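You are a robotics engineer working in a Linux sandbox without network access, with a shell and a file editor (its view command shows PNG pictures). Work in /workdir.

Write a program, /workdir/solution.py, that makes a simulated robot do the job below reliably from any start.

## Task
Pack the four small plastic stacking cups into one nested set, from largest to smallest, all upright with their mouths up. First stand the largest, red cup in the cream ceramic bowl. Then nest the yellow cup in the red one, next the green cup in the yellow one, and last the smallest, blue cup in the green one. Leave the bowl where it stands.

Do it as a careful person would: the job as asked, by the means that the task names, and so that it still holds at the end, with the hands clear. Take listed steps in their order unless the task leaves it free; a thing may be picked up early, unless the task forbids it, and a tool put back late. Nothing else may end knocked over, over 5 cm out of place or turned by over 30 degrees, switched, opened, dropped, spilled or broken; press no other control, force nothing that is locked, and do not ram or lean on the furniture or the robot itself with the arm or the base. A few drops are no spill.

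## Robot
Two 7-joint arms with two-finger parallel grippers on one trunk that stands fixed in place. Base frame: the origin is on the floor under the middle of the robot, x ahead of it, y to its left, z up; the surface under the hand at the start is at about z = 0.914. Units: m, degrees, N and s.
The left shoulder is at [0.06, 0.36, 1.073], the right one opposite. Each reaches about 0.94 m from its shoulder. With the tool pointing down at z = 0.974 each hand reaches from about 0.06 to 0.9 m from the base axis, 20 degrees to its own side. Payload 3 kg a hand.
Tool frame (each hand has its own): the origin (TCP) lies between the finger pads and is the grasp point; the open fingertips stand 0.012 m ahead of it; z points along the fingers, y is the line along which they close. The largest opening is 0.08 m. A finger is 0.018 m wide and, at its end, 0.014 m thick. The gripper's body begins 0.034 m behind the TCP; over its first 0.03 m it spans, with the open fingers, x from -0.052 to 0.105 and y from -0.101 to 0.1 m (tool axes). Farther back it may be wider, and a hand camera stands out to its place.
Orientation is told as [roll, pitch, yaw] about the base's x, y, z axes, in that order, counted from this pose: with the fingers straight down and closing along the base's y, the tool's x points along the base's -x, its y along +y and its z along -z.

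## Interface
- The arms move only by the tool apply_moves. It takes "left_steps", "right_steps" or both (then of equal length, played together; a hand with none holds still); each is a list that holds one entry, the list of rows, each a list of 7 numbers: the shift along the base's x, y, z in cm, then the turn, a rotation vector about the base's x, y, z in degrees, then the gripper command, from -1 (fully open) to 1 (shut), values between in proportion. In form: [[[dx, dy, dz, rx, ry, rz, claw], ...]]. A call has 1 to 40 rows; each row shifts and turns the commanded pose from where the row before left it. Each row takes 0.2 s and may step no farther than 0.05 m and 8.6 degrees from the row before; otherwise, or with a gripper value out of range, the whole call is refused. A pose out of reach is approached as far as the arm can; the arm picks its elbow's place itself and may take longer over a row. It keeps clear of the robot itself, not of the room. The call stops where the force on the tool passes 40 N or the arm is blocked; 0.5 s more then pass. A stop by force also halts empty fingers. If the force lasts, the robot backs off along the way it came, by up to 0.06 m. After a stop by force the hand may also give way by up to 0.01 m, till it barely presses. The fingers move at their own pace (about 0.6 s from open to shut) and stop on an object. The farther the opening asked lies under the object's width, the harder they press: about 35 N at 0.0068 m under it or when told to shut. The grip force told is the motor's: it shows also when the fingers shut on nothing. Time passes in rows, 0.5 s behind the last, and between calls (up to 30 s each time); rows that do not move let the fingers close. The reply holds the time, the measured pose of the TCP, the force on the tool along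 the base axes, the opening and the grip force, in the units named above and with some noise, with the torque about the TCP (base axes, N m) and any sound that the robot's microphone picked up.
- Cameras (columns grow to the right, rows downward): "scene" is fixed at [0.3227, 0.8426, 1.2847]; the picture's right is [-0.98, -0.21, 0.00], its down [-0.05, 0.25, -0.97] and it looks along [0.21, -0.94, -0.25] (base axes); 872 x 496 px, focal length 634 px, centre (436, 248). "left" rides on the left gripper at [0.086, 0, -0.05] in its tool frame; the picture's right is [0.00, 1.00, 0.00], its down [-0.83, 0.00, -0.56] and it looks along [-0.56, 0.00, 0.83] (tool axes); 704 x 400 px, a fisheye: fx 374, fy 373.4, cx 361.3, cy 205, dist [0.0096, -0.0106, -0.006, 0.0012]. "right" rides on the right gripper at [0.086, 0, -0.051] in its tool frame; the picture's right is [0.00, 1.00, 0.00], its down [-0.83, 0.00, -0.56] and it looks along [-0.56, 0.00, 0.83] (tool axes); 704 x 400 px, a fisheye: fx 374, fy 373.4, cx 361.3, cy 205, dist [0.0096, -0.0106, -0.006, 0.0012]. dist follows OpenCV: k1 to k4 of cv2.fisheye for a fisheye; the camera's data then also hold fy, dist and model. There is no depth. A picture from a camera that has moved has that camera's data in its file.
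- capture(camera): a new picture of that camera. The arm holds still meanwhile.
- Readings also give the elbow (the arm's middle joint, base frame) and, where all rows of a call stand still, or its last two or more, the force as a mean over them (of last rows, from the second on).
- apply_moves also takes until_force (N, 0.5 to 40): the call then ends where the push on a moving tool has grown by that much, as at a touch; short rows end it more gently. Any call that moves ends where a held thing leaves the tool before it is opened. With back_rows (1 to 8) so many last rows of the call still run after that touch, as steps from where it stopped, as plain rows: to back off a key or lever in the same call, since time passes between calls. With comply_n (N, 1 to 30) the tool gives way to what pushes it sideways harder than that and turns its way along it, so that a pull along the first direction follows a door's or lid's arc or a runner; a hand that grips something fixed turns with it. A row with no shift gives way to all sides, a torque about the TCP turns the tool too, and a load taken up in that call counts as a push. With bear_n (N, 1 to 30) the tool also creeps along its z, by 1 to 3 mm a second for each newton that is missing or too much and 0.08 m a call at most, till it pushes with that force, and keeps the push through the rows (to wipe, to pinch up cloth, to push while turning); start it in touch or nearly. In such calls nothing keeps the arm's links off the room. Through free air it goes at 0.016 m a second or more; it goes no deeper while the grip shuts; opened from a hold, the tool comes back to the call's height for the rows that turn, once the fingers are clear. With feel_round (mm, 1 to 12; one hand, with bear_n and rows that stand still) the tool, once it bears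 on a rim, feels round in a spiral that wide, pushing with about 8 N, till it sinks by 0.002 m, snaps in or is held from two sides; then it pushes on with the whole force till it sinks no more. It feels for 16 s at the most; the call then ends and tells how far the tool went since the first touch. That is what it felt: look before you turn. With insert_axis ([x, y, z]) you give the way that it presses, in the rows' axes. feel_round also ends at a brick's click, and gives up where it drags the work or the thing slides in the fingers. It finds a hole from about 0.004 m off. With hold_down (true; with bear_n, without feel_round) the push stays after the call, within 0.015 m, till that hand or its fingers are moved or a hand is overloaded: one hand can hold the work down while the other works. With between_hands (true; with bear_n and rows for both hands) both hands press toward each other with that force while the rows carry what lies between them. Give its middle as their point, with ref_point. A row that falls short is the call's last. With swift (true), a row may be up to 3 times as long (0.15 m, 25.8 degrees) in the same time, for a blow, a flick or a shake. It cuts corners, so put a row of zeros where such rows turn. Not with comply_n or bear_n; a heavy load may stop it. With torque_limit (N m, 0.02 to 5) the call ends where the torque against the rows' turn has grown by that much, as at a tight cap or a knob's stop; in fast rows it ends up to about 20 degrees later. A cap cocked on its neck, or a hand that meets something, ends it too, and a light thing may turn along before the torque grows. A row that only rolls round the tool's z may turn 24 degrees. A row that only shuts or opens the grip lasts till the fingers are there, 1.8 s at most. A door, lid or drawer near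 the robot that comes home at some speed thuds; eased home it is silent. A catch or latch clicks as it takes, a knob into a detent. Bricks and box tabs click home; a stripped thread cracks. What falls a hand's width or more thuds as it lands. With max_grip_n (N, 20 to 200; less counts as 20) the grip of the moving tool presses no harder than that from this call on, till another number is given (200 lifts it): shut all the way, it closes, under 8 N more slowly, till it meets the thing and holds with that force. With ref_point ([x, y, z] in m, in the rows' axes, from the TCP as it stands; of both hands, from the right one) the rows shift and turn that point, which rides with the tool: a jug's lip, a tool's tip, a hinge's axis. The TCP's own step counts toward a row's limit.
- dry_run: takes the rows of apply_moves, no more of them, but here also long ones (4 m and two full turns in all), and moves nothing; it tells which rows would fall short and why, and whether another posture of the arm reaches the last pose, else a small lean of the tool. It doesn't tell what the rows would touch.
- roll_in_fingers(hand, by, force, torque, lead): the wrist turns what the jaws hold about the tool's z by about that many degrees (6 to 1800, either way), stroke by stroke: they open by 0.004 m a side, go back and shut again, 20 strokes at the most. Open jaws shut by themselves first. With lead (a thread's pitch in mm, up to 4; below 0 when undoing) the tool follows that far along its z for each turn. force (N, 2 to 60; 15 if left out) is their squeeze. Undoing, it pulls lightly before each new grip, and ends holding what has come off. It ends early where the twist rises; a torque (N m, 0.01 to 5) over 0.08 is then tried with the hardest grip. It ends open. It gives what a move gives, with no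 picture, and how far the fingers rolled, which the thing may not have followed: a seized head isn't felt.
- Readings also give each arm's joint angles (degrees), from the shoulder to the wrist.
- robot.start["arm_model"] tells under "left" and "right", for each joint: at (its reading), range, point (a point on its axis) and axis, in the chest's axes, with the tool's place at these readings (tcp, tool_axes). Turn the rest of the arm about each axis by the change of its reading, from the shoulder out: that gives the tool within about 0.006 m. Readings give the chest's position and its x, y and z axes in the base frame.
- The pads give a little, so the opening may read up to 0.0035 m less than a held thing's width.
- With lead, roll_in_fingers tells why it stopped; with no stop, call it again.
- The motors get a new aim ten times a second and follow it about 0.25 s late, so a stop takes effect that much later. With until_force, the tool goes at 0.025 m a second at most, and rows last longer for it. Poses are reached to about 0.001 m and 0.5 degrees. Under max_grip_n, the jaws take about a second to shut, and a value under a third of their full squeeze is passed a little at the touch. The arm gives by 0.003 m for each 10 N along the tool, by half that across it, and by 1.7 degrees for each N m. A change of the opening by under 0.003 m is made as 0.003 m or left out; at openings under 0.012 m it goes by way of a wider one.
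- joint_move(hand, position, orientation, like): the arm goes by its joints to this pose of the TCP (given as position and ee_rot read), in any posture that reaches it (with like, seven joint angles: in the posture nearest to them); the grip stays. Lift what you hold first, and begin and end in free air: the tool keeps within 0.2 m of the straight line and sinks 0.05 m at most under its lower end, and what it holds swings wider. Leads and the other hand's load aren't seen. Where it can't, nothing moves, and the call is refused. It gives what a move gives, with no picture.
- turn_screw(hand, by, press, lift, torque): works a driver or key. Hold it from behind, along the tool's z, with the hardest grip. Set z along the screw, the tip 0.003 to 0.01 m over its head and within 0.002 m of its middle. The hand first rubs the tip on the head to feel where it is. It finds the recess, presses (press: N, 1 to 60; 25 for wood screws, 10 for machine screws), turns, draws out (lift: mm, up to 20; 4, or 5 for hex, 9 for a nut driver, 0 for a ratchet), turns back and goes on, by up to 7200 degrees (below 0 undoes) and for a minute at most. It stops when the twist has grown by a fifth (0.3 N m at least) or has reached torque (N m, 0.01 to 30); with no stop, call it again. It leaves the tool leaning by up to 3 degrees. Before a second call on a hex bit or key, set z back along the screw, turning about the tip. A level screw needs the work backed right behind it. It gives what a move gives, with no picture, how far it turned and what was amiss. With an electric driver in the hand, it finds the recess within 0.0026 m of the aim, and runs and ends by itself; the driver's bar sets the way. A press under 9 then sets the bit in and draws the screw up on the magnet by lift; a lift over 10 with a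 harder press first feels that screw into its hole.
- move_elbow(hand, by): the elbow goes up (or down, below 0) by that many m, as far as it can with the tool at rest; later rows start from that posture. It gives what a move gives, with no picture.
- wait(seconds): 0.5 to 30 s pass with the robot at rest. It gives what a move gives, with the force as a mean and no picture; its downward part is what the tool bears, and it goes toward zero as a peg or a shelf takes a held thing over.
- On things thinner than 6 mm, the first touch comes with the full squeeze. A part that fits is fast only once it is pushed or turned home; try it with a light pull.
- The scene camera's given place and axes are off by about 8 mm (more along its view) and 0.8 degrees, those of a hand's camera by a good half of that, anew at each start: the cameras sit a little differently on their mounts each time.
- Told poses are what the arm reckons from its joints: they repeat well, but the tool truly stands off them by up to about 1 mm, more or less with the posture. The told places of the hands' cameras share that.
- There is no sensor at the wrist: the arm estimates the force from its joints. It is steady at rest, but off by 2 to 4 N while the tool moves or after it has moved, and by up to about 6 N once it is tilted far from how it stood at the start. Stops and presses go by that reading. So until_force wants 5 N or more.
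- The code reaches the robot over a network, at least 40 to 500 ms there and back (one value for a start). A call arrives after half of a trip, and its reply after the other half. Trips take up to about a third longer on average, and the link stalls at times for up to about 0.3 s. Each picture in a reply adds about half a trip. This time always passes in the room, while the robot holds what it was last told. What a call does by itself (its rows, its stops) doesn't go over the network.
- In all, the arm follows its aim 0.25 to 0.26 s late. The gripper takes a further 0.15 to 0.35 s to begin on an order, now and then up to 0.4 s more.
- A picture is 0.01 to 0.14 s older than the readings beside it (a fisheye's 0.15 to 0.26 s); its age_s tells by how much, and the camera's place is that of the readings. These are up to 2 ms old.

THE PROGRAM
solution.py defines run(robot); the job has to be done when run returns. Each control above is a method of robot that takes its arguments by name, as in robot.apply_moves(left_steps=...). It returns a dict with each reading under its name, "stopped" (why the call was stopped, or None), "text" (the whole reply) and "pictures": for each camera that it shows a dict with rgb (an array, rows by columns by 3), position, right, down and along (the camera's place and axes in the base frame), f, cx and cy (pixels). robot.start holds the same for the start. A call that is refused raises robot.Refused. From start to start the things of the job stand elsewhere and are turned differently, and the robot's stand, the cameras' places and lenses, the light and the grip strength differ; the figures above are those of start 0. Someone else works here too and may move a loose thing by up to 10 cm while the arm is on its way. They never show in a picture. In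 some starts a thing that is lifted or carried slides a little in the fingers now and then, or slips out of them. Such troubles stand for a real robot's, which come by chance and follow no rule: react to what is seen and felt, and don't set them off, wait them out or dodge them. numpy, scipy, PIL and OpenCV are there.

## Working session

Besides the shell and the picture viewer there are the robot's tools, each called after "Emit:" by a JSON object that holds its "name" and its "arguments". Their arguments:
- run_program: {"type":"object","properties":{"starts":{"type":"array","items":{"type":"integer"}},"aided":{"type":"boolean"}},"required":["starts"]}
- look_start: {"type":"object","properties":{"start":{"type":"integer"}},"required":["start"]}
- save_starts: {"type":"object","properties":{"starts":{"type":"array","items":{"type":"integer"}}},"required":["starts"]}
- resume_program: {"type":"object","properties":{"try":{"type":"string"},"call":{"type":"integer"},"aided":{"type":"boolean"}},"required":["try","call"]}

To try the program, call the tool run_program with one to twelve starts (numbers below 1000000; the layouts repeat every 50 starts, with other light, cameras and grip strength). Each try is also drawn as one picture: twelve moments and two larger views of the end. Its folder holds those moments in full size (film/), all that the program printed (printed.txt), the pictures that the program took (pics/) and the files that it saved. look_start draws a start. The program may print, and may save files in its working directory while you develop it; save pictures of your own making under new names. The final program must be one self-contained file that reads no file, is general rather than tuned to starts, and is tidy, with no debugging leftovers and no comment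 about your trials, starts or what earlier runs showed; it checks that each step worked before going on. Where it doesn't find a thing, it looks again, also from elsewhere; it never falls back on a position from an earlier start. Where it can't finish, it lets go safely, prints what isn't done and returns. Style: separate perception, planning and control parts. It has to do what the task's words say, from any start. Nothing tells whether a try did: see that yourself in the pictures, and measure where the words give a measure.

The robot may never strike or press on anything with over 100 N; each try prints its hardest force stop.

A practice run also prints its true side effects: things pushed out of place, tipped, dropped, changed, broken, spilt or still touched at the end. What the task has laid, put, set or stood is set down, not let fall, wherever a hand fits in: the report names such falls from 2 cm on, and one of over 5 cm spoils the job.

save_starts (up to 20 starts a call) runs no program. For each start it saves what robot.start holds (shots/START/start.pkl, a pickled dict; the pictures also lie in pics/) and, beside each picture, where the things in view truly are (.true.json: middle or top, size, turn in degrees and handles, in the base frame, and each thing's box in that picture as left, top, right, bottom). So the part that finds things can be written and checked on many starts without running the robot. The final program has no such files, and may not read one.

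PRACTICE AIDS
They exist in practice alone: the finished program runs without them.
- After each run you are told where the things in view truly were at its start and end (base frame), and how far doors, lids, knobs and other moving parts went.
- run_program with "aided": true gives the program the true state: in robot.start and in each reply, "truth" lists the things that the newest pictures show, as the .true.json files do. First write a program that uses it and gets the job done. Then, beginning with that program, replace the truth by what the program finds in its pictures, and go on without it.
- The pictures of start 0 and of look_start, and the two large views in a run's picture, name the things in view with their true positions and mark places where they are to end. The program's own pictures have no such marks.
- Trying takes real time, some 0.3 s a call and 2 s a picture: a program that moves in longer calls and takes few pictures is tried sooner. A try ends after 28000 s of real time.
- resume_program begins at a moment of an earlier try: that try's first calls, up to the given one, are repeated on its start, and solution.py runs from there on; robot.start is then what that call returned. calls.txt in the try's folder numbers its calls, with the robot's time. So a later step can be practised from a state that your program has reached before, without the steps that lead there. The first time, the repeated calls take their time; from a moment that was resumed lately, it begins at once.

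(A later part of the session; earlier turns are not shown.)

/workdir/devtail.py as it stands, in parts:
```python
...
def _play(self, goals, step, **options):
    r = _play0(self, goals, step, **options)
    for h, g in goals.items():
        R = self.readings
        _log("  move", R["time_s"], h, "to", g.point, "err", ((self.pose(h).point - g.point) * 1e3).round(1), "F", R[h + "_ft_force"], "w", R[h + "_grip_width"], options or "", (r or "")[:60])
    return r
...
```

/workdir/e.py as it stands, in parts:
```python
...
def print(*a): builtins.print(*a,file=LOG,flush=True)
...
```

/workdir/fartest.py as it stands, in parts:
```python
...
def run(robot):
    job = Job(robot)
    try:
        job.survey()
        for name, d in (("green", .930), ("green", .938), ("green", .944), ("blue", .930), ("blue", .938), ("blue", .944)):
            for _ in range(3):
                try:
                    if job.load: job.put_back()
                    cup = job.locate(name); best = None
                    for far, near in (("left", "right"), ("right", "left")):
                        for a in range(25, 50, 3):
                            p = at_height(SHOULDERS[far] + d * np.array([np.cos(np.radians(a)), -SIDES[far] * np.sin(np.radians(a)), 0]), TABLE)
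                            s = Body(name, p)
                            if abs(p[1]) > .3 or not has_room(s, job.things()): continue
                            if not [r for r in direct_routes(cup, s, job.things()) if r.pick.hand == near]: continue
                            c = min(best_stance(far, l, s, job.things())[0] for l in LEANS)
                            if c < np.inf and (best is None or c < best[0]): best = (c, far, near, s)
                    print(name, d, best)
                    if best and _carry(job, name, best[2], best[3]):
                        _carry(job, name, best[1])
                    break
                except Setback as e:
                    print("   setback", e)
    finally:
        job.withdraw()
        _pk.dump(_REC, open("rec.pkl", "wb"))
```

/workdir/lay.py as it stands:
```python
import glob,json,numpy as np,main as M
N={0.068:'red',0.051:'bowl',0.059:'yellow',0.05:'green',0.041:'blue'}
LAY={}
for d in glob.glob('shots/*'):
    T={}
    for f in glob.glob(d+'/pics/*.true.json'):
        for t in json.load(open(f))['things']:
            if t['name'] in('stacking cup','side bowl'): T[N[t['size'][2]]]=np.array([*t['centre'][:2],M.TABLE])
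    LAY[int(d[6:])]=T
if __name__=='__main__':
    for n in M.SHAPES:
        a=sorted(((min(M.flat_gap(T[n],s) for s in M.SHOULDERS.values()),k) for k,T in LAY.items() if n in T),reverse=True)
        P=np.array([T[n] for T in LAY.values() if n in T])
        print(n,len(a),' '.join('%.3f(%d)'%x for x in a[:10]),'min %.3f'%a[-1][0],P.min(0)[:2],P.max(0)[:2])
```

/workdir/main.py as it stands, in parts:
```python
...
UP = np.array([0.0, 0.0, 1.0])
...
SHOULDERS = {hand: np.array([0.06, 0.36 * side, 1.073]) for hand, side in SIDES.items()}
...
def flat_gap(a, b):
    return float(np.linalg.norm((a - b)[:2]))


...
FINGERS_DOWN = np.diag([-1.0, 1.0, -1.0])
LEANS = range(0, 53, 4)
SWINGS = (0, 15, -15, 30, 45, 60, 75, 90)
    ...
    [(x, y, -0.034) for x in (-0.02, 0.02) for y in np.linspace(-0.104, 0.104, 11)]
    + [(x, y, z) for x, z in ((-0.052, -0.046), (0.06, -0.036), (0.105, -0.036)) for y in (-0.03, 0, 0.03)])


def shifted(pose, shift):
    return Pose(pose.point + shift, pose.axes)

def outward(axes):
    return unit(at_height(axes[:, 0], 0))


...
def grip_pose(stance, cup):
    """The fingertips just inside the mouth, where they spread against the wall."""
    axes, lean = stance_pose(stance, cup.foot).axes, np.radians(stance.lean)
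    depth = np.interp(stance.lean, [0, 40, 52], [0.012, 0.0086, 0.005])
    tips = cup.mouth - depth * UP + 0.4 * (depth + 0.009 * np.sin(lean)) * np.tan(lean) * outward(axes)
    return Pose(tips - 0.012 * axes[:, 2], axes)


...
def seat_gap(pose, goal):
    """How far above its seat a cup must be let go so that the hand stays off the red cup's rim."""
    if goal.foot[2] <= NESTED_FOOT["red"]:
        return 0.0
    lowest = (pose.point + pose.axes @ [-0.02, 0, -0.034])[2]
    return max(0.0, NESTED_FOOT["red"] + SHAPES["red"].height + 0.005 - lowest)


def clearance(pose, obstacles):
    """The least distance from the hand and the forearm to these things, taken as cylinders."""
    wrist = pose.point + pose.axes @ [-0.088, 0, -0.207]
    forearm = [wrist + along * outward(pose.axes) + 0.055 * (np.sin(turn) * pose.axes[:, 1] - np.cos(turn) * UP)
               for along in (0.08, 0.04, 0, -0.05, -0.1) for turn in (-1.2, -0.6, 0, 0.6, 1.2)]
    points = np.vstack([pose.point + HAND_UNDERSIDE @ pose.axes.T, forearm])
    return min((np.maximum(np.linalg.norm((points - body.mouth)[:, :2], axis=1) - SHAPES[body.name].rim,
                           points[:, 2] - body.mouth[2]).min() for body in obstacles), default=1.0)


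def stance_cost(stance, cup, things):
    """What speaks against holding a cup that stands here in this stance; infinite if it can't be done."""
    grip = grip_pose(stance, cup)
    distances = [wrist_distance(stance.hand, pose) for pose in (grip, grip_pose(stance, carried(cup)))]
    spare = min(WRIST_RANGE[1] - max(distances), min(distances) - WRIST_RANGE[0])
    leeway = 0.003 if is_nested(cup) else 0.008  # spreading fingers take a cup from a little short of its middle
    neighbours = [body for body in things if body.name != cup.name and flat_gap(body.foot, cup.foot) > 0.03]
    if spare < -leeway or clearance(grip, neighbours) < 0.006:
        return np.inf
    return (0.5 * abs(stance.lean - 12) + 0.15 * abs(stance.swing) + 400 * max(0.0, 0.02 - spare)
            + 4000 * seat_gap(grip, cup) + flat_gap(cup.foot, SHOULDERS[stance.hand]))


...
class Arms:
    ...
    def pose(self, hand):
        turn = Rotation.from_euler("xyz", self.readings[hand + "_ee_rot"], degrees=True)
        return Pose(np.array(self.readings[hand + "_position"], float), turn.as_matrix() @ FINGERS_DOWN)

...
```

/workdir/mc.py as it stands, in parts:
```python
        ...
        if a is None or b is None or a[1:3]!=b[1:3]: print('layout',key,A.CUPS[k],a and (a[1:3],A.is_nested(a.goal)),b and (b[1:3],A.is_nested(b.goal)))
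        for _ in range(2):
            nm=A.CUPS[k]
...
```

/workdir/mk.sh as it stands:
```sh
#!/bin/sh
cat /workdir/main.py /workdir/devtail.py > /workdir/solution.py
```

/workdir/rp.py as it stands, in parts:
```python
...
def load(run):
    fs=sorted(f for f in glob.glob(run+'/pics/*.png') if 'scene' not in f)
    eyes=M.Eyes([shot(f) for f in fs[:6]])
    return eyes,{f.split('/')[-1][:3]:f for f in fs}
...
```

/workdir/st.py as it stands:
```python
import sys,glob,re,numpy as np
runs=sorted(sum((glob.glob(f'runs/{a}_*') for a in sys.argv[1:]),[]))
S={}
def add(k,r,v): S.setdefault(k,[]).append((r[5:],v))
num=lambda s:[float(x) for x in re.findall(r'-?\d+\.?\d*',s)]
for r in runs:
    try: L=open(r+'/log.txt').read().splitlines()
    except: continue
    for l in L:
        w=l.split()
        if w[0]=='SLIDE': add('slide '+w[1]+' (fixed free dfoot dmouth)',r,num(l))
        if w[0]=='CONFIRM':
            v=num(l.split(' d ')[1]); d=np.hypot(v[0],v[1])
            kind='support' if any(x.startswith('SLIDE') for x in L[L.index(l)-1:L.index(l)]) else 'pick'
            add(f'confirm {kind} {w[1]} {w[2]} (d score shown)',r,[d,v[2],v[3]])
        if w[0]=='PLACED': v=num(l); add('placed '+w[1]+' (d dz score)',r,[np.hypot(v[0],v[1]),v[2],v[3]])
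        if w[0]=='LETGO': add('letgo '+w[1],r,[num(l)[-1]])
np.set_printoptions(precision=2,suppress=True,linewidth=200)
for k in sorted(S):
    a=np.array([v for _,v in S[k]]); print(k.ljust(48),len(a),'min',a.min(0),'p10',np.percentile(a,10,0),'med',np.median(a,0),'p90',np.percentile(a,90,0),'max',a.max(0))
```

```bash
cd /workdir && python3 - <<'E'
s=open('main.py').read()
a='''    return (0.5 * abs(stance.lean - 12) + 0.15 * abs(stance.swing) + 400 * max(0.0, 0.02 - spare)
            + 4000 * seat_gap(grip, cup) + flat_gap(cup.foot, SHOULDERS[stance.hand]))
'''
b='''    return (0.5 * abs(stance.lean - 12) + 0.15 * abs(stance.swing) + np.interp(spare, [-0.008, 0, 0.02], [24, 8, 0])
            + 4000 * seat_gap(grip, cup) + flat_gap(cup.foot, SHOULDERS[stance.hand]))
'''
assert a in s; s=s.replace(a,b); open('main.py','w').write(s)
E
sed -i 's/for _ in range(2):/for _ in range(0):/' mc.py; (python3 mc.py 0 > mc0.txt 2>&1 &  python3 mc.py 1 > mc1.txt 2>&1; wait); cat mc0.txt mc1.txt | sed 's/Stance//g; s/hand=//g' | cut -c1-230
sed -i 's/(("green", .930), ("green", .938), ("green", .944), ("blue", .930), ("blue", .938), ("blue", .944))/(("blue", .929), ("blue", .936), ("blue", .941), ("green", .929), ("green", .936), ("green", .941))/' fartest.py; sed -i 's/print(name, d, best)/print(name, d, bool(best))/' fartest.py; cat main.py devtail.py fartest.py > solution.py
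```

```text
[0, 0, 0]
[0, 0, 0]
```

Emit:
{"name": "run_program", "arguments": {"starts": [302,320]}}

```text
start 302: the program ran to its end; ended at 638 s after 341 calls; force stops 0; side effects: none; picture: runs/023_start302/film.png
truly, at the start (base frame, m): stacking cup middle [0.466, 0.204, 0.948], turned 4.0 degrees; side bowl middle [0.678, 0.005, 0.94], turned -124.0 degrees; stacking cup middle [0.505, -0.151, 0.943], turned -63.0 degrees; stacking cup middle [0.685, 0.18, 0.939], turned 109.0 degrees; stacking cup middle [0.846, 0.056, 0.934], turned 24.0 degrees
truly, at the end (base frame, m): stacking cup middle [0.466, 0.204, 0.948], turned 4.0 degrees; side bowl middle [0.678, 0.005, 0.94], turned -124.0 degrees; stacking cup middle [0.503, -0.152, 0.943], turned -63.0 degrees; stacking cup middle [0.546, -0.001, 0.939], turned 165.0 degrees; stacking cup middle [0.778, -0.244, 0.934], turned -14.0 degrees; paper plate middle [0.76, -0.525, 0.924], turned 90.0 degrees; chocolate cookie middle [0.768, -0.532, 0.924], turned 90.0 degrees
truly, parts that move: label roll cover turns from 0 (shut) to 100 (open) degrees: -0 at the start, -0 to -0 on the way, -0 at the end
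blue 0.929 True
   blue right dist 0.8932 Stance(hand='right', lean=36, swing=0) dry True
   landed off by [0.5 0.3 0. ]
   blue left dist 0.9293 Stance(hand='left', lean=48, swing=0) dry True
   landed off by [-1.7 -0.1  0. ]
blue 0.936 True
   blue right dist 0.6311 Stance(hand='right', lean=12, swing=0) dry True
   landed off by [-2.9 -0.4  0. ]
   blue left dist 0.9340 Stance(hand='left', lean=48, swing=0) dry True
   landed off by [-2.2 -1.2  0. ]
blue 0.941 True
   blue right dist 0.6300 Stance(hand='right', lean=12, swing=0) dry True
   landed off by [1.5 0.3 0. ]
   blue left dist 0.9420 Stance(hand='left', lean=52, swing=0) dry True
   setback the fingers did not get into the blue cup
blue 0.941 True
   blue right dist 0.7266 Stance(hand='right', lean=12, swing=0) dry True
   setback the blue cup does not stand where it was expected
blue 0.941 True
   blue right dist 0.6521 Stance(hand='right', lean=12, swing=0) dry True
   landed off by [0.6 0.  0. ]
   blue left dist 0.9415 Stance(hand='left', lean=52, swing=0) dry True
   setback the fingers did not get into the blue cup
green 0.929 True
   green left dist 0.6493 Stance(hand='left', lean=12, swing=0) dry True
   landed off by [ 0.9 -0.7  0. ]
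   green right dist 0.9293 Stance(hand='right', lean=48, swing=0) dry True
   landed off by [ 0.2 -1.4  0. ]
green 0.936 True
   green left dist 0.6090 Stance(hand='left', lean=12, swing=0) dry True
   landed off by [ 0.  -0.8  0. ]
   green right dist 0.9355 Stance(hand='right', lean=52, swing=0) dry True
   landed off by [-1.2 -0.3  0. ]
green 0.941 True
   green left dist 0.6072 Stance(hand='left', lean=40, swing=0) dry True
   landed off by [-1.8  0.6  0. ]
   green right dist 0.9396 Stance(hand='right', lean=52, swing=0) dry True
   landed off by [-1.3 -1.   0. ]

start 320: the program ran to its end; ended at 596 s after 319 calls; force stops 0; side effects: none; picture: runs/023_start320/film.png
truly, at the start (base frame, m): stacking cup middle [0.341, 0.188, 0.948], turned -164.0 degrees; side bowl middle [0.42, 0.033, 0.94], turned -60.0 degrees; stacking cup middle [0.433, -0.266, 0.943], turned 105.0 degrees; stacking cup middle [0.572, 0.205, 0.939], turned 1.0 degrees; stacking cup middle [0.722, 0.135, 0.934], turned 20.0 degrees; pothos cutting middle [0.846, -0.486, 1.029], turned 90.0 degrees
truly, at the end (base frame, m): stacking cup middle [0.341, 0.188, 0.948], turned -165.0 degrees; side bowl middle [0.414, 0.018, 0.94], turned -57.0 degrees; stacking cup middle [0.433, -0.266, 0.943], turned 105.0 degrees; stacking cup middle [0.708, 0.08, 0.939], turned -42.0 degrees; stacking cup middle [0.668, 0.001, 0.934], turned -41.0 degrees; paper plate middle [0.66, -0.525, 0.924], turned 90.0 degrees; chocolate cookie middle [0.668, -0.532, 0.924], turned 90.0 degrees; pothos cutting middle [0.846, -0.486, 1.029], turned 90.0 degrees; glass plant bowl middle [0.845, -0.5, 0.976], turned 90.0 degrees
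truly, parts that move: wrap top drawer slides from 0 (shut) to 430 (open) mm: 0 at the start, 0 to 0 on the way, 0 at the end; label roll cover turns from 0 (shut) to 100 (open) degrees: -0 at the start, -0 to -0 on the way, -0 at the end; wrap second drawer slides from 0 (shut) to 430 (open) mm: 0 at the start, 0 to 0 on the way, 0 at the end; label text dial turns from -60 (shut) to 60 (open) degrees: -60 at the start, -60 to -60 on the way, -60 at the end; serving drawer slides from 0 (shut) to 430 (open) mm: 0 at the start, 0 to 0 on the way, 0 at the end
blue 0.929 True
   blue right dist 0.8267 Stance(hand='right', lean=16, swing=0) dry True
   landed off by [ 1.7 -0.9  0. ]
   blue left dist 0.9310 Stance(hand='left', lean=48, swing=0) dry True
   landed off by [-1.6 -1.7  0. ]
blue 0.936 True
   blue right dist 0.6515 Stance(hand='right', lean=36, swing=0) dry True
   landed off by [ 2.2 -1.6  0. ]
   blue left dist 0.9386 Stance(hand='left', lean=52, swing=0) dry True
   landed off by [-2.1 -1.2  0. ]
blue 0.941 True
   blue right dist 0.7059 Stance(hand='right', lean=40, swing=0) dry True
   landed off by [ 1.2 -0.9  0. ]
   blue left dist 0.9425 Stance(hand='left', lean=52, swing=0) dry True
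   landed off by [-2.7  0.8  0. ]
green 0.929 True
   green right dist 0.7618 Stance(hand='right', lean=12, swing=0) dry True
   setback the green cup does not stand where it was expected
green 0.929 True
   green right dist 0.7659 Stance(hand='right', lean=12, swing=0) dry True
   landed off by [ 2.7 -1.3  0. ]
   green left dist 0.9320 Stance(hand='left', lean=48, swing=0) dry True
   landed off by [-2.  -0.2  0. ]
green 0.936 True
   green right dist 0.7831 Stance(hand='right', lean=12, swing=0) dry True
   landed off by [ 1.  -1.5  0. ]
   green left dist 0.9377 Stance(hand='left', lean=52, swing=0) dry True
   landed off by [ 0.1 -0.1  0. ]
green 0.941 True
   green right dist 0.7849 Stance(hand='right', lean=32, swing=0) dry True
   landed off by [ 1.7 -0.9  0. ]
   green left dist 0.9429 Stance(hand='left', lean=52, swing=0) dry True
   landed off by [-2.6 -0.   0. ]
```

```bash
cd /workdir && for r in 302 320; do echo == $r; grep -E "PICKED|until_force|LETGO" runs/023_start$r/log.txt | sed 's/Stance//g; s/hand=//g; s/the force on the tool//' | cut -c1-190 | grep -E "PICKED|stopped" | grep -A1 -B1 -E "lean=(48|52)|'until_force': 8" | head -44; done; ls runs/023_start320/film
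```

```text
== 302
  move 54.3 right to [ 0.8535 -0.1193  0.9478] err [0.2 0.  7.9] F [0.4, -1.2, 0.4] w 0.0122 {'until_force': 6} stopped in row 9 (right hand):  changed
PICKED blue ('left', lean=48, swing=0) ('left', lean=48, swing=0) cost 43.8 goal [0.55  0.04  0.914]
  move 102.9 left to [0.5473 0.0417 0.9488] err [-0.4 -0.   9.3] F [0.0, 0.5, 2.6] w 0.0141 {'until_force': 6} stopped in row 7 (left hand):  changed 
--
  move 149.3 right to [ 0.7756 -0.2419  0.9478] err [ 0.2 -0.3  8.1] F [2.6, -0.7, -0.6] w 0.0137 {'until_force': 6} stopped in row 8 (right hand):  changed
PICKED blue ('left', lean=48, swing=0) ('left', lean=48, swing=0) cost 46.5 goal [0.55  0.04  0.914]
  move 197.2 left to [0.5473 0.0417 0.9488] err [-0.3 -0.6  9.7] F [1.3, -0.5, 2.6] w 0.0141 {'until_force': 6} stopped in row 7 (left hand):  changed 
--
  move 245.4 right to [ 0.7795 -0.2451  0.9478] err [0.3 0.2 7.2] F [0.4, -0.3, -0.4] w 0.0125 {'until_force': 6} stopped in row 9 (right hand):  changed
  move 269.1 left to [ 0.7748 -0.242   0.9574] err [ 2.8  1.5 20.2] F [-0.9, -1.4, 1.7] w 0.0 {'until_force': 8} stopped in row 3 (left hand): the arm was blocked (forearm o
PICKED blue ('right', lean=12, swing=0) ('right', lean=12, swing=0) cost 1.4 goal [ 0.7808 -0.2449  0.914 ]
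  move 323.7 right to [ 0.7795 -0.2451  0.9478] err [-0.1  0.5  8.1] F [0.7, -2.4, -0.4] w 0.0129 {'until_force': 6} stopped in row 9 (right hand):  changed
  move 347.9 left to [ 0.774  -0.2424  0.9574] err [ 4.4  2.6 19.4] F [-1.7, -1.6, 1.0] w 0.0 {'until_force': 8} stopped in row 3 (left hand): the arm was blocked (forearm o
PICKED green ('left', lean=12, swing=0) ('left', lean=12, swing=0) cost 1.4 goal [0.7717 0.2371 0.914 ]
  move 386.8 left to [0.7703 0.2374 0.9568] err [ 0.5 -0.3  7.3] F [1.2, -0.9, 2.6] w 0.0251 {'until_force': 6} stopped in row 8 (left hand):  changed 
PICKED green ('right', lean=48, swing=0) ('right', lean=48, swing=0) cost 44.1 goal [0.55  0.    0.914]
  move 437.2 right to [ 0.5474 -0.0019  0.9578] err [ 0.1 -0.4  8.9] F [0.2, -1.4, 0.8] w 0.0266 {'until_force': 6} stopped in row 7 (right hand):  changed
--
  move 486.4 left to [0.7756 0.2419 0.9568] err [-0.  -0.1  8.5] F [-1.6, 1.7, 0.1] w 0.0258 {'until_force': 6} stopped in row 8 (left hand):  changed 
PICKED green ('right', lean=52, swing=0) ('right', lean=52, swing=0) cost 48.4 goal [0.55  0.    0.914]
  move 534.3 right to [ 0.546  -0.003   0.9584] err [0.2 0.2 9.1] F [-0.2, -2.5, 1.1] w 0.027 {'until_force': 6} stopped in row 6 (right hand):  changed
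--
  move 579.9 left to [0.9101 0.0387 0.9566] err [0.4 0.8 9.1] F [-0.7, 0.6, 2.4] w 0.0258 {'until_force': 6} stopped in row 8 (left hand):  changed 
PICKED green ('right', lean=52, swing=0) ('right', lean=52, swing=0) cost 52.1 goal [0.55  0.    0.914]
  move 627.6 right to [ 0.5425 -0.0055  0.9584] err [-0.3 -0.   9.2] F [0.7, -1.9, 0.7] w 0.0258 {'until_force': 6} stopped in row 7 (right hand):  changed
== 320
  move 56.7 right to [ 0.8546 -0.119   0.9479] err [0.  0.5 7.9] F [-0.8, 0.3, 1.4] w 0.0135 {'until_force': 6} stopped in row 7 (right hand):  changed
PICKED blue ('left', lean=48, swing=0) ('left', lean=48, swing=0) cost 44.6 goal [ 0.63  -0.04   0.914]
  move 101.3 left to [ 0.6274 -0.0382  0.9488] err [ 0.  -0.4  9.3] F [0.1, -0.6, -0.2] w 0.0144 {'until_force': 6} stopped in row 8 (left hand):  changed 
--
  move 147.8 right to [ 0.9056 -0.0366  0.9478] err [-0.1 -0.3  8.4] F [-2.7, 0.0, 1.9] w 0.0136 {'until_force': 6} stopped in row 8 (right hand):  changed
PICKED blue ('left', lean=52, swing=0) ('left', lean=52, swing=0) cost 51.6 goal [0.67  0.    0.914]
  move 191.7 left to [0.6672 0.0017 0.9494] err [-0.5 -0.1  9.5] F [1.5, -0.3, -0.5] w 0.0146 {'until_force': 6} stopped in row 7 (left hand):  changed 
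--
  move 239.0 right to [ 0.9101 -0.0387  0.9476] err [-0.6  0.8  8.9] F [-3.0, -1.9, 2.9] w 0.0136 {'until_force': 6} stopped in row 9 (right hand):  changed
PICKED blue ('left', lean=52, swing=0) ('left', lean=52, swing=0) cost 59.2 goal [0.67  0.    0.914]
  move 283.3 left to [0.6644 0.0033 0.9494] err [-0.   0.5 10.9] F [-0.2, -0.1, 0.7] w 0.015 {'until_force': 6} stopped in row 6 (left hand):  changed 
--
  move 343.2 right to [ 0.8288 -0.1598  0.9568] err [0.1 0.2 7.5] F [-3.1, -2.6, 2.2] w 0.0256 {'until_force': 6} stopped in row 7 (right hand):  changed
PICKED green ('left', lean=48, swing=0) ('left', lean=48, swing=0) cost 45.3 goal [0.71  0.08  0.914]
  move 389.9 left to [0.7071 0.0813 0.9578] err [-0.1 -0.6  9.2] F [0.5, -0.5, -0.5] w 0.0268 {'until_force': 6} stopped in row 7 (left hand):  changed 
--
  move 436.2 right to [ 0.8346 -0.1637  0.9568] err [ 0.3 -0.5  8.2] F [-2.9, -1.9, 1.8] w 0.0262 {'until_force': 6} stopped in row 7 (right hand):  changed
PICKED green ('left', lean=52, swing=0) ('left', lean=52, swing=0) cost 49.4 goal [0.71  0.08  0.914]
  move 484.7 left to [0.707  0.0813 0.9584] err [0.3 0.  9.5] F [1.0, -1.6, 0.2] w 0.0269 {'until_force': 6} stopped in row 7 (left hand):  changed 
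--
  move 534.8 right to [ 0.8882 -0.0827  0.9569] err [1.2 0.5 7.6] F [-1.8, -1.1, 0.4] w 0.0263 {'until_force': 6} stopped in row 9 (right hand):  changed
PICKED green ('left', lean=52, swing=0) ('left', lean=52, swing=0) cost 58.8 goal [0.71  0.08  0.914]
  move 584.7 left to [0.7042 0.0825 0.9584] err [-0.2 -0.2  9.5] F [0.7, -0.9, 1.1] w 0.0266 {'until_force': 6} stopped in row 7 (left hand):  changed 
00_0s.png
01_29s.png
02_60s.png
03_86s.png
04_115s.png
05_148s.png
06_205s.png
07_256s.png
08_319s.png
09_394s.png
10_487s.png
11_596s.png
```

View /workdir/runs/023_start320/film.png

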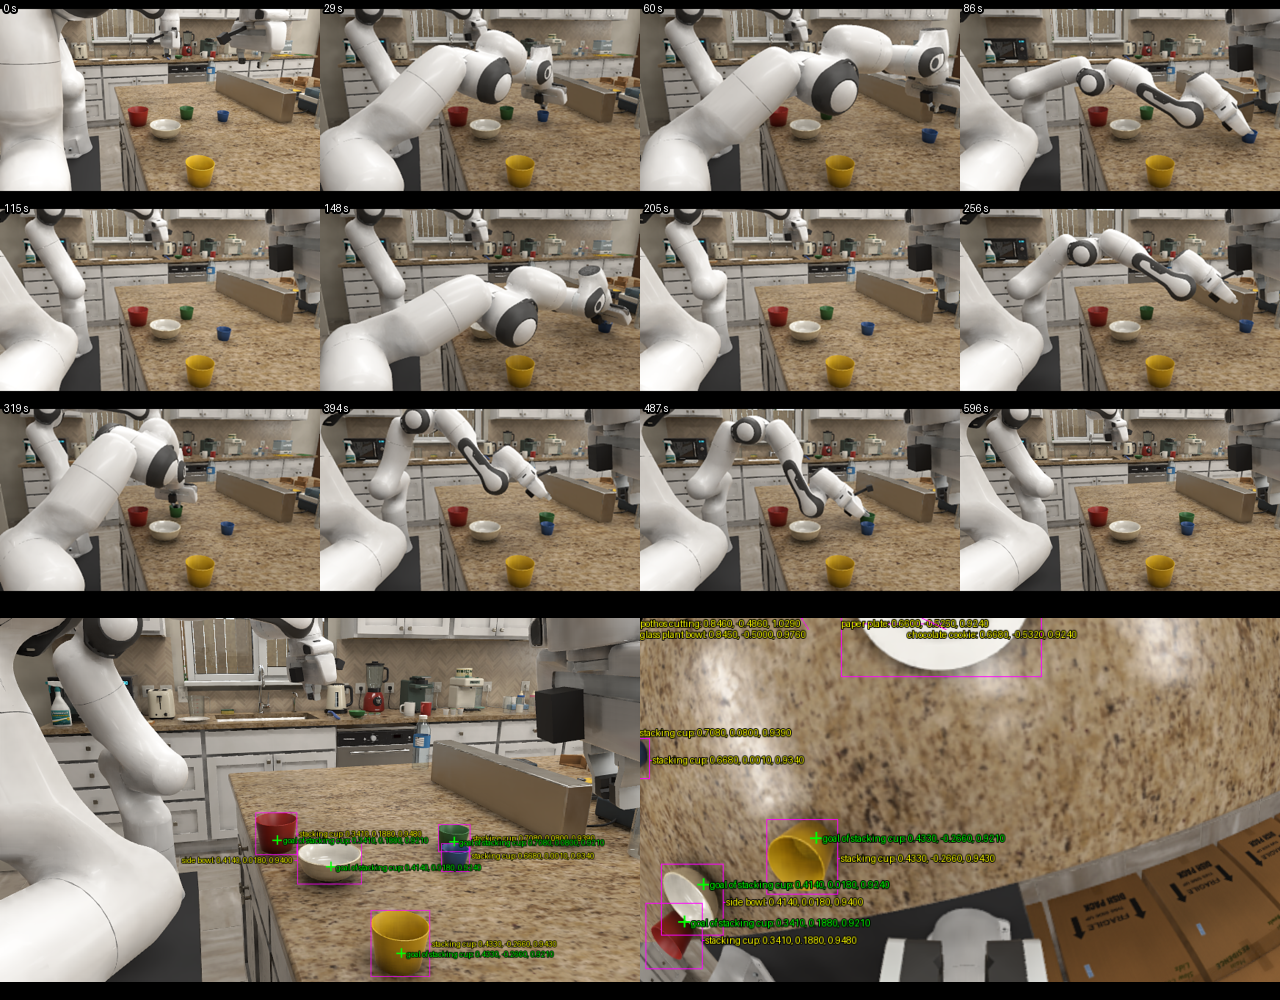

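```bash
cd /workdir && python3 - <<'E'
s=open('main.py').read()
def sub(a,b):
    global s
    assert s.count(a)==1,(s.count(a),a); s=s.replace(a,b)
sub('LEANS = range(0, 53, 4)','LEANS = range(0, 49, 4)')
sub('[0, 40, 52], [0.012, 0.0086, 0.005]','[0, 40, 48], [0.012, 0.0086, 0.0062]')
sub('''    forearm = [wrist + along * outward(pose.axes) + 0.055 * (np.sin(turn) * pose.axes[:, 1] - np.cos(turn) * UP)
               for along in (0.08, 0.04, 0, -0.05, -0.1) for turn in (-1.2, -0.6, 0, 0.6, 1.2)]
''','''    forearm = wrist + FOREARM_UNDERSIDE @ [outward(pose.axes), pose.axes[:, 1], UP]
''')
sub('''(-0.03, 0, 0.03)])
''','''(-0.03, 0, 0.03)])
FOREARM_UNDERSIDE = np.array(  # from the wrist: outward, sideways and up
    [(x, y, z) for x, z in ((0.05, -0.035), (0.02, -0.06), (-0.03, -0.06), (-0.08, -0.055), (-0.14, -0.045))
     for y in np.linspace(-0.13, 0.13, 7)])
''')
open('main.py','w').write(s)
d=open('devtail.py').read()
d=d.replace('options or "", (r or "")[:60])','"elbow", R[h + "_elbow"], "q", R[h + "_joint angles"], options or "", (r or "")[:140])')
open('devtail.py','w').write(d)
E
python3 - <<'E'
import pickle,numpy as np
S=pickle.load(open('/workdir/shots/0/start.pkl','rb')); print([k for k in S])
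for h in('left','right'):
    m=S['arm_model'][h]; print(h, m.keys() if isinstance(m,dict) else type(m))
    J=m['joints'] if 'joints' in m else m
    for j in (J if isinstance(J,list) else J.values()): print('  ',j)
E
sed -i 's/for _ in range(0):/for _ in range(3):/' mc.py; (python3 mc.py 0 > mc0.txt 2>&1 &  python3 mc.py 1 > mc1.txt 2>&1; wait); cat mc0.txt mc1.txt | sed 's/Stance//g; s/hand=//g' | cut -c1-230
```

```text
['stopped', 'text', 'time_s', 'left_position', 'left_ee_rot', 'left_ft_force', 'left_torque', 'left_grip_width', 'left_grip_force', 'left_joint angles', 'left_elbow', 'right_position', 'right_ee_rot', 'right_ft_force', 'right_torque', 'right_grip_width', 'right_grip_force', 'right_joint angles', 'right_elbow', 'chest position', 'chest axes', 'pictures', 'arm_model']
left dict_keys(['at', 'range', 'point', 'axis', 'slides', 'tcp', 'tool_axes'])
   [3.16, -10.41, 2.11, 108.19, 0.35, 82.23, 5.22]
   [[-164.0, 164.0], [-99.0, 99.0], [-164.0, 164.0], [6.0, 174.0], [-164.0, 164.0], [-33.0, 179.0], [-209.0, 119.0]]
   [[0.06, 0.36, 0.0], [0.06, 0.36, 0.0], [0.003, 0.3631, 0.3108], [0.0838, 0.3556, 0.3257], [0.4738, 0.3197, 0.3554], [0.4738, 0.3197, 0.3554], [0.5614, 0.3118, 0.2484]]
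   [[0.0, 0.0, -1.0], [0.0551, 0.9985, 0.0], [0.1804, -0.01, -0.9835], [0.0913, 0.9958, 0.0067], [-0.9867, 0.0896, 0.1355], [0.0905, 0.9959, 0.0006], [0.0002, -0.0006, 1.0]]
   [False, False, False, False, False, False, False]
   [0.5614, 0.3118, 0.1484]
   [[-1.0, -0.0005, 0.0002], [-0.0005, 1.0, 0.0006], [-0.0002, 0.0006, -1.0]]
right dict_keys(['at', 'range', 'point', 'axis', 'slides', 'tcp', 'tool_axes'])
   [14.59, 6.81, 5.2, 84.88, -0.71, 88.29, 19.81]
   [[-164.0, 164.0], [-99.0, 99.0], [-164.0, 164.0], [6.0, 174.0], [-164.0, 164.0], [-33.0, 179.0], [-209.0, 119.0]]
   [[0.06, -0.36, 0.0], [0.06, -0.36, 0.0], [0.0963, -0.3506, 0.3138], [0.1733, -0.3228, 0.304], [0.5371, -0.1929, 0.3753], [0.5371, -0.1929, 0.3753], [0.62, -0.1633, 0.2684]]
   [[0.0, 0.0, 1.0], [-0.2519, 0.9678, 0.0], [0.1148, 0.0299, 0.9929], [-0.338, 0.9411, 0.0108], [0.9406, 0.3382, -0.029], [-0.3383, 0.941, -0.0017], [0.0013, -0.0013, -1.0]]
   [False, False, False, False, False, False, False]
   [0.6202, -0.1634, 0.1684]
   [[-1.0, 0.0006, -0.0013], [0.0006, 1.0, -0.0013], [0.0013, -0.0013, -1.0]]
   miss 6 blue [ 0.868 -0.3    0.914] 0.810 
   miss 24 blue [ 1.007 -0.417  0.914] 0.949 
   miss 26 blue [ 0.956 -0.083  0.914] 0.938 
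   miss 26 blue [ 0.957 -0.026  0.914] 0.957 
   miss 38 green [1.01  0.251 0.914] 0.956 
[240, 235, 234]
   miss 19 green [1.044 0.188 0.914] 0.999 
   miss 19 green [0.962 0.063 0.914] 0.950 
   miss 39 blue [0.928 0.001 0.914] 0.939 
[240, 237, 237]
```

```bash
cd /workdir && ./mk.sh && python3 -c "import ast;ast.parse(open('solution.py').read())" && tail -4 solution.py
```

```text
    try:
        _run0(robot)
    finally:
        _pk.dump(_REC, open("rec.pkl", "wb"))
```

Emit:
{"name": "run_program", "arguments": {"starts": [319,338,313,306,334,327,339,328,325,317,331,337]}}

```text
start 319: the program ran to its end; ended at 220 s after 151 calls; force stops 0; side effects: none; picture: runs/024_start319/film.png
truly, at the start (base frame, m): stacking cup middle [0.748, 0.318, 0.948], turned 179.0 degrees; side bowl middle [0.507, 0.008, 0.94], turned -153.0 degrees; stacking cup middle [0.595, -0.367, 0.943], turned -80.0 degrees; stacking cup middle [0.963, 0.154, 0.939], turned 124.0 degrees; stacking cup middle [0.775, -0.139, 0.934], turned 147.0 degrees
truly, at the end (base frame, m): stacking cup middle [0.507, 0.008, 0.961], turned 144.0 degrees; side bowl middle [0.507, 0.008, 0.94], turned -153.0 degrees; stacking cup middle [0.508, 0.007, 0.961], turned -43.0 degrees; stacking cup middle [0.508, 0.007, 0.96], turned 98.0 degrees; stacking cup middle [0.509, 0.006, 0.96], turned 169.0 degrees; paper plate middle [0.81, -0.625, 0.924], turned 90.0 degrees
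truly, parts that move: label roll cover turns from 0 (shut) to 100 (open) degrees: -0 at the start, -0 to -0 on the way, -0 at the end
Setback: the yellow cup does not stand where it was expected.
All four cups are nested in the bowl.

start 338: the program ran to its end; ended at 165 s after 119 calls; force stops 0; side effects: none; picture: runs/024_start338/film.png
truly, at the start (base frame, m): stacking cup middle [0.568, 0.35, 0.948], turned -157.0 degrees; side bowl middle [0.528, -0.01, 0.94], turned -172.0 degrees; stacking cup middle [0.562, -0.277, 0.943], turned 35.0 degrees; stacking cup middle [0.961, 0.218, 0.939], turned -144.0 degrees; stacking cup middle [0.908, -0.274, 0.934], turned -173.0 degrees; wrap top drawer middle [0.66, -0.19, 0.77], slid to 0.0 (shut 0.0, open 0.43)
truly, at the end (base frame, m): stacking cup middle [0.528, -0.01, 0.961], turned 166.0 degrees; side bowl middle [0.528, -0.009, 0.94], turned -172.0 degrees; stacking cup middle [0.528, -0.009, 0.961], turned 60.0 degrees; stacking cup middle [0.528, -0.009, 0.96], turned -176.0 degrees; stacking cup middle [0.528, -0.009, 0.96], turned -143.0 degrees; paper plate middle [0.81, -0.575, 0.924], turned 90.0 degrees; chocolate cookie middle [0.818, -0.582, 0.924], turned 90.0 degrees
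truly, parts that move: wrap top drawer slides from 0 (shut) to 430 (open) mm: 0 at the start, 0 to 0 on the way, 0 at the end; serving drawer slides from 0 (shut) to 430 (open) mm: 0 at the start, 0 to 0 on the way, 0 at the end; wrap second drawer slides from 0 (shut) to 430 (open) mm: 0 at the start, 0 to 0 on the way, 0 at the end; label roll cover turns from 0 (shut) to 100 (open) degrees: -0 at the start, -0 to -0 on the way, -0 at the end
All four cups are nested in the bowl.

start 313: the program ran to its end; ended at 181 s after 128 calls; force stops 0; side effects: none; picture: runs/024_start313/film.png
truly, at the start (base frame, m): stacking cup middle [0.633, 0.067, 0.948], turned 72.0 degrees; side bowl middle [0.813, 0.04, 0.94], turned -117.0 degrees; stacking cup middle [0.58, -0.284, 0.943], turned 68.0 degrees; stacking cup middle [0.929, -0.106, 0.939], turned 107.0 degrees; stacking cup middle [0.938, -0.328, 0.934], turned -117.0 degrees
truly, at the end (base frame, m): stacking cup middle [0.813, 0.04, 0.961], turned 78.0 degrees; side bowl middle [0.813, 0.04, 0.94], turned -117.0 degrees; stacking cup middle [0.814, 0.04, 0.961], turned 87.0 degrees; stacking cup middle [0.815, 0.04, 0.96], turned 113.0 degrees; stacking cup middle [0.816, 0.041, 0.96], turned -102.0 degrees
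truly, parts that move: serving drawer slides from 0 (shut) to 430 (open) mm: 0 at the start, 0 to 0 on the way, 0 at the end; wrap top drawer slides from 0 (shut) to 430 (open) mm: 0 at the start, 0 to 0 on the way, 0 at the end; wrap second drawer slides from 0 (shut) to 430 (open) mm: 0 at the start, 0 to 0 on the way, 0 at the end
Setback: the yellow cup does not stand where it was expected.
All four cups are nested in the bowl.

start 306: the program ran to its end; ended at 202 s after 142 calls; force stops 0; side effects: none; picture: runs/024_start306/film.png
truly, at the start (base frame, m): stacking cup middle [0.72, 0.176, 0.948], turned 75.0 degrees; side bowl middle [0.814, -0.215, 0.94], turned 154.0 degrees; stacking cup middle [0.55, -0.227, 0.943], turned 1.0 degrees; stacking cup middle [0.925, 0.129, 0.939], turned -6.0 degrees; stacking cup middle [0.81, -0.353, 0.934], turned 17.0 degrees
truly, at the end (base frame, m): stacking cup middle [0.814, -0.215, 0.961], turned 48.0 degrees; side bowl middle [0.814, -0.215, 0.94], turned 154.0 degrees; stacking cup middle [0.814, -0.215, 0.961], turned -2.0 degrees; stacking cup middle [0.813, -0.214, 0.96], turned -48.0 degrees; stacking cup middle [0.814, -0.214, 0.96], turned 72.0 degrees
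All four cups are nested in the bowl.

start 334: the program ran to its end; ended at 211 s after 150 calls; force stops 0; side effects: none; picture: runs/024_start334/film.png
truly, at the start (base frame, m): stacking cup middle [0.555, 0.125, 0.948], turned 176.0 degrees; side bowl middle [0.903, 0.071, 0.94], turned -112.0 degrees; stacking cup middle [0.682, -0.211, 0.943], turned -175.0 degrees; stacking cup middle [0.758, 0.319, 0.939], turned 62.0 degrees; stacking cup middle [0.861, -0.11, 0.934], turned 125.0 degrees
truly, at the end (base frame, m): stacking cup middle [0.903, 0.072, 0.961], turned -177.0 degrees; side bowl middle [0.903, 0.072, 0.94], turned -112.0 degrees; stacking cup middle [0.903, 0.071, 0.961], turned -138.0 degrees; stacking cup middle [0.903, 0.071, 0.96], turned 45.0 degrees; stacking cup middle [0.904, 0.072, 0.96], turned 147.0 degrees
Setback: the yellow cup does not stand where it was expected.
All four cups are nested in the bowl.

start 327: the program ran to its end; ended at 224 s after 142 calls; force stops 0; side effects: none; picture: runs/024_start327/film.png
truly, at the start (base frame, m): stacking cup middle [0.834, 0.268, 0.948], turned -172.0 degrees; side bowl middle [0.84, 0.103, 0.94], turned 61.0 degrees; stacking cup middle [0.804, -0.251, 0.943], turned 100.0 degrees; stacking cup middle [0.576, 0.132, 0.939], turned 40.0 degrees; stacking cup middle [0.578, -0.151, 0.934], turned -95.0 degrees
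truly, at the end (base frame, m): stacking cup middle [0.84, 0.103, 0.961], turned 177.0 degrees; side bowl middle [0.841, 0.103, 0.94], turned 60.0 degrees; stacking cup middle [0.841, 0.103, 0.961], turned 139.0 degrees; stacking cup middle [0.842, 0.103, 0.96], turned 46.0 degrees; stacking cup middle [0.843, 0.103, 0.96], turned -69.0 degrees
truly, parts that move: serving drawer slides from 0 (shut) to 430 (open) mm: 0 at the start, 0 to 0 on the way, 0 at the end
All four cups are nested in the bowl.

start 339: the program ran to its end; ended at 229 s after 144 calls; force stops 0; side effects: none; picture: runs/024_start339/film.png
truly, at the start (base frame, m): stacking cup middle [0.651, 0.316, 0.948], turned -147.0 degrees; side bowl middle [0.6, -0.04, 0.94], turned -42.0 degrees; stacking cup middle [0.799, -0.268, 0.943], turned 42.0 degrees; stacking cup middle [0.67, 0.139, 0.939], turned -124.0 degrees; stacking cup middle [0.919, -0.072, 0.934], turned -113.0 degrees
truly, at the end (base frame, m): stacking cup middle [0.6, -0.041, 0.961], turned 179.0 degrees; side bowl middle [0.6, -0.04, 0.94], turned -42.0 degrees; stacking cup middle [0.6, -0.04, 0.961], turned 66.0 degrees; stacking cup middle [0.6, -0.039, 0.96], turned -141.0 degrees; stacking cup middle [0.6, -0.04, 0.96], turned -121.0 degrees
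All four cups are nested in the bowl.

start 328: the program ran to its end; ended at 169 s after 125 calls; force stops 0; side effects: none; picture: runs/024_start328/film.png
truly, at the start (base frame, m): stacking cup middle [0.609, 0.228, 0.948], turned -118.0 degrees; side bowl middle [0.507, 0.006, 0.94], turned 95.0 degrees; stacking cup middle [0.633, -0.364, 0.943], turned -138.0 degrees; stacking cup middle [0.824, -0.019, 0.939], turned 128.0 degrees; stacking cup middle [0.933, -0.163, 0.934], turned -31.0 degrees
truly, at the end (base frame, m): stacking cup middle [0.507, 0.007, 0.961], turned -124.0 degrees; side bowl middle [0.507, 0.007, 0.94], turned 95.0 degrees; stacking cup middle [0.507, 0.007, 0.961], turned -100.0 degrees; stacking cup middle [0.507, 0.008, 0.96], turned 144.0 degrees; stacking cup middle [0.507, 0.009, 0.96], turned -6.0 degrees
Setback: the red cup does not stand where it was expected.
All four cups are nested in the bowl.

start 325: the program ran to its end; ended at 181 s after 130 calls; force stops 0; side effects: none; picture: runs/024_start325/film.png
truly, at the start (base frame, m): stacking cup middle [0.622, 0.196, 0.948], turned 1.0 degrees; side bowl middle [0.685, -0.055, 0.94], turned 104.0 degrees; stacking cup middle [0.627, -0.227, 0.943], turned 34.0 degrees; stacking cup middle [0.747, -0.201, 0.939], turned 153.0 degrees; stacking cup middle [0.946, -0.3, 0.934], turned 167.0 degrees
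truly, at the end (base frame, m): stacking cup middle [0.685, -0.055, 0.961], turned -17.0 degrees; side bowl middle [0.685, -0.055, 0.94], turned 104.0 degrees; stacking cup middle [0.686, -0.056, 0.961], turned 48.0 degrees; stacking cup middle [0.686, -0.057, 0.96], turned 150.0 degrees; stacking cup middle [0.687, -0.057, 0.96], turned -175.0 degrees
Setback: the yellow cup does not stand where it was expected.
All four cups are nested in the bowl.

start 317: the program ran to its end; ended at 202 s after 118 calls; force stops 0; side effects: none; picture: runs/024_start317/film.png
truly, at the start (base frame, m): stacking cup middle [0.543, 0.039, 0.948], turned -70.0 degrees; side bowl middle [0.799, -0.017, 0.94], turned -150.0 degrees; stacking cup middle [0.544, -0.335, 0.943], turned -178.0 degrees; stacking cup middle [0.872, 0.162, 0.939], turned 79.0 degrees; stacking cup middle [0.891, -0.428, 0.934], turned 71.0 degrees
truly, at the end (base frame, m): stacking cup middle [0.799, -0.017, 0.961], turned -84.0 degrees; side bowl middle [0.799, -0.017, 0.94], turned -150.0 degrees; stacking cup middle [0.799, -0.018, 0.961], turned -156.0 degrees; stacking cup middle [0.8, -0.018, 0.96], turned 66.0 degrees; stacking cup middle [0.801, -0.019, 0.96], turned 100.0 degrees
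truly, parts that move: serving drawer slides from 0 (shut) to 430 (open) mm: 0 at the start, 0 to 0 on the way, 0 at the end; wrap top drawer slides from 0 (shut) to 430 (open) mm: 0 at the start, 0 to 0 on the way, 0 at the end; wrap second drawer slides from 0 (shut) to 430 (open) mm: 0 at the start, 0 to 0 on the way, 0 at the end
All four cups are nested in the bowl.

start 331: the program ran to its end; ended at 193 s after 119 calls; force stops 0; side effects: none; picture: runs/024_start331/film.png
truly, at the start (base frame, m): stacking cup middle [0.675, 0.242, 0.948], turned 45.0 degrees; side bowl middle [0.79, -0.032, 0.94], turned 122.0 degrees; stacking cup middle [0.599, -0.193, 0.943], turned 85.0 degrees; stacking cup middle [0.874, 0.258, 0.939], turned 10.0 degrees; stacking cup middle [0.915, -0.289, 0.934], turned -93.0 degrees
truly, at the end (base frame, m): stacking cup middle [0.791, -0.031, 0.961], turned 28.0 degrees; side bowl middle [0.79, -0.031, 0.94], turned 122.0 degrees; stacking cup middle [0.791, -0.031, 0.961], turned 101.0 degrees; stacking cup middle [0.791, -0.03, 0.96], turned 2.0 degrees; stacking cup middle [0.791, -0.03, 0.96], turned -52.0 degrees
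All four cups are nested in the bowl.

start 337: the program ran to its end; ended at 184 s after 124 calls; force stops 0; side effects: none; picture: runs/024_start337/film.png
truly, at the start (base frame, m): stacking cup middle [0.634, 0.229, 0.948], turned 28.0 degrees; side bowl middle [0.832, -0.163, 0.94], turned -3.0 degrees; stacking cup middle [0.704, -0.429, 0.943], turned -147.0 degrees; stacking cup middle [0.597, -0.097, 0.939], turned -148.0 degrees; stacking cup middle [0.881, -0.322, 0.934], turned -127.0 degrees
truly, at the end (base frame, m): stacking cup middle [0.832, -0.163, 0.961], turned -3.0 degrees; side bowl middle [0.832, -0.164, 0.94], turned -3.0 degrees; stacking cup middle [0.833, -0.164, 0.961], turned -120.0 degrees; stacking cup middle [0.833, -0.165, 0.96], turned -162.0 degrees; stacking cup middle [0.834, -0.166, 0.96], turned -117.0 degrees
Setback: the yellow cup does not stand where it was expected.
All four cups are nested in the bowl.
```

```bash
cd /workdir && cat > elb.py <<'E'
import glob,re,sys,numpy as np
for r in sorted(glob.glob(f'runs/{sys.argv[1]}_*')):
    L=open(r+'/log.txt').read().splitlines(); low=[]; jm=[]
    for l in L:
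        m=re.search(r'move \S+ (\w+) to \[(.*?)\].*elbow \[(.*?)\] q \[(.*?)\]',l)
        if m:
            e=np.array(eval('['+m[3]+']')); low.append((e[2],m[1],e[:2].round(2).tolist(),np.array(m[2].split(),float).round(2).tolist()))
    print(r[9:],'lowest elbow',min(low),'blocked',sum('blocked' in l for l in L))
E
python3 elb.py 024; python3 st.py 024 | grep -E "letgo|placed" | cut -c1-200
```

```text
start306 lowest elbow (np.float64(1.158), 'left', [0.37, 0.28], [0.92, 0.13, 0.96]) blocked 0
start313 lowest elbow (np.float64(1.132), 'right', [0.37, -0.28], [0.93, -0.11, 0.96]) blocked 0
start317 lowest elbow (np.float64(1.2089), 'right', [0.33, -0.24], [0.8, -0.02, 1.08]) blocked 0
start319 lowest elbow (np.float64(1.115), 'left', [0.38, 0.29], [0.96, 0.15, 0.97]) blocked 0
start325 lowest elbow (np.float64(1.1561), 'right', [0.37, -0.34], [0.94, -0.3, 0.96]) blocked 0
start327 lowest elbow (np.float64(1.2129), 'left', [0.35, 0.3], [0.84, 0.1, 0.97]) blocked 0
start328 lowest elbow (np.float64(1.1439), 'right', [0.37, -0.3], [0.93, -0.16, 0.96]) blocked 0
start331 lowest elbow (np.float64(1.1879), 'right', [0.36, -0.33], [0.91, -0.29, 0.96]) blocked 0
start334 lowest elbow (np.float64(1.16), 'left', [0.36, 0.27], [0.9, 0.07, 0.99]) blocked 0
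start337 lowest elbow (np.float64(1.2121), 'right', [0.36, -0.36], [0.88, -0.32, 0.96]) blocked 0
start338 lowest elbow (np.float64(1.1288), 'left', [0.38, 0.31], [0.96, 0.22, 0.96]) blocked 0
start339 lowest elbow (np.float64(1.143), 'right', [0.36, -0.26], [0.92, -0.08, 0.96]) blocked 0
letgo blue                                       14 min [-1.2] p10 [-0.68] med [0.5] p90 [1.17] max [1.2]
letgo green                                      14 min [-0.3] p10 [-0.2] med [0.2] p90 [1.51] max [2.6]
letgo red                                        12 min [-0.5] p10 [-0.17] med [0.4] p90 [0.8] max [1.3]
letgo yellow                                     13 min [-0.9] p10 [-0.62] med [-0.1] p90 [0.36] max [0.4]
placed blue (d dz score)                         14 min [ 0.36 -0.1   0.96] p10 [1.   0.68 1.  ] med [1.82 3.05 1.  ] p90 [2.96 5.52 1.  ] max [3.32 5.8  1.  ]
placed green (d dz score)                        14 min [ 0.6 -1.1  1. ] p10 [0.62 0.48 1.  ] med [1.13 2.85 1.  ] p90 [1.96 5.1  1.  ] max [2.11 5.4  1.  ]
placed red (d dz score)                          12 min [ 0.  -2.4  1. ] p10 [ 0.25 -2.05  1.  ] med [ 0.93 -0.35  1.  ] p90 [1.61 1.63 1.  ] max [2.  2.8 1. ]
placed yellow (d dz score)                       13 min [ 0.  -1.6  1. ] p10 [ 0.1  -1.14  1.  ] med [1.  1.7 1. ] p90 [1.51 3.46 1.  ] max [1.66 3.6  1.  ]
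```

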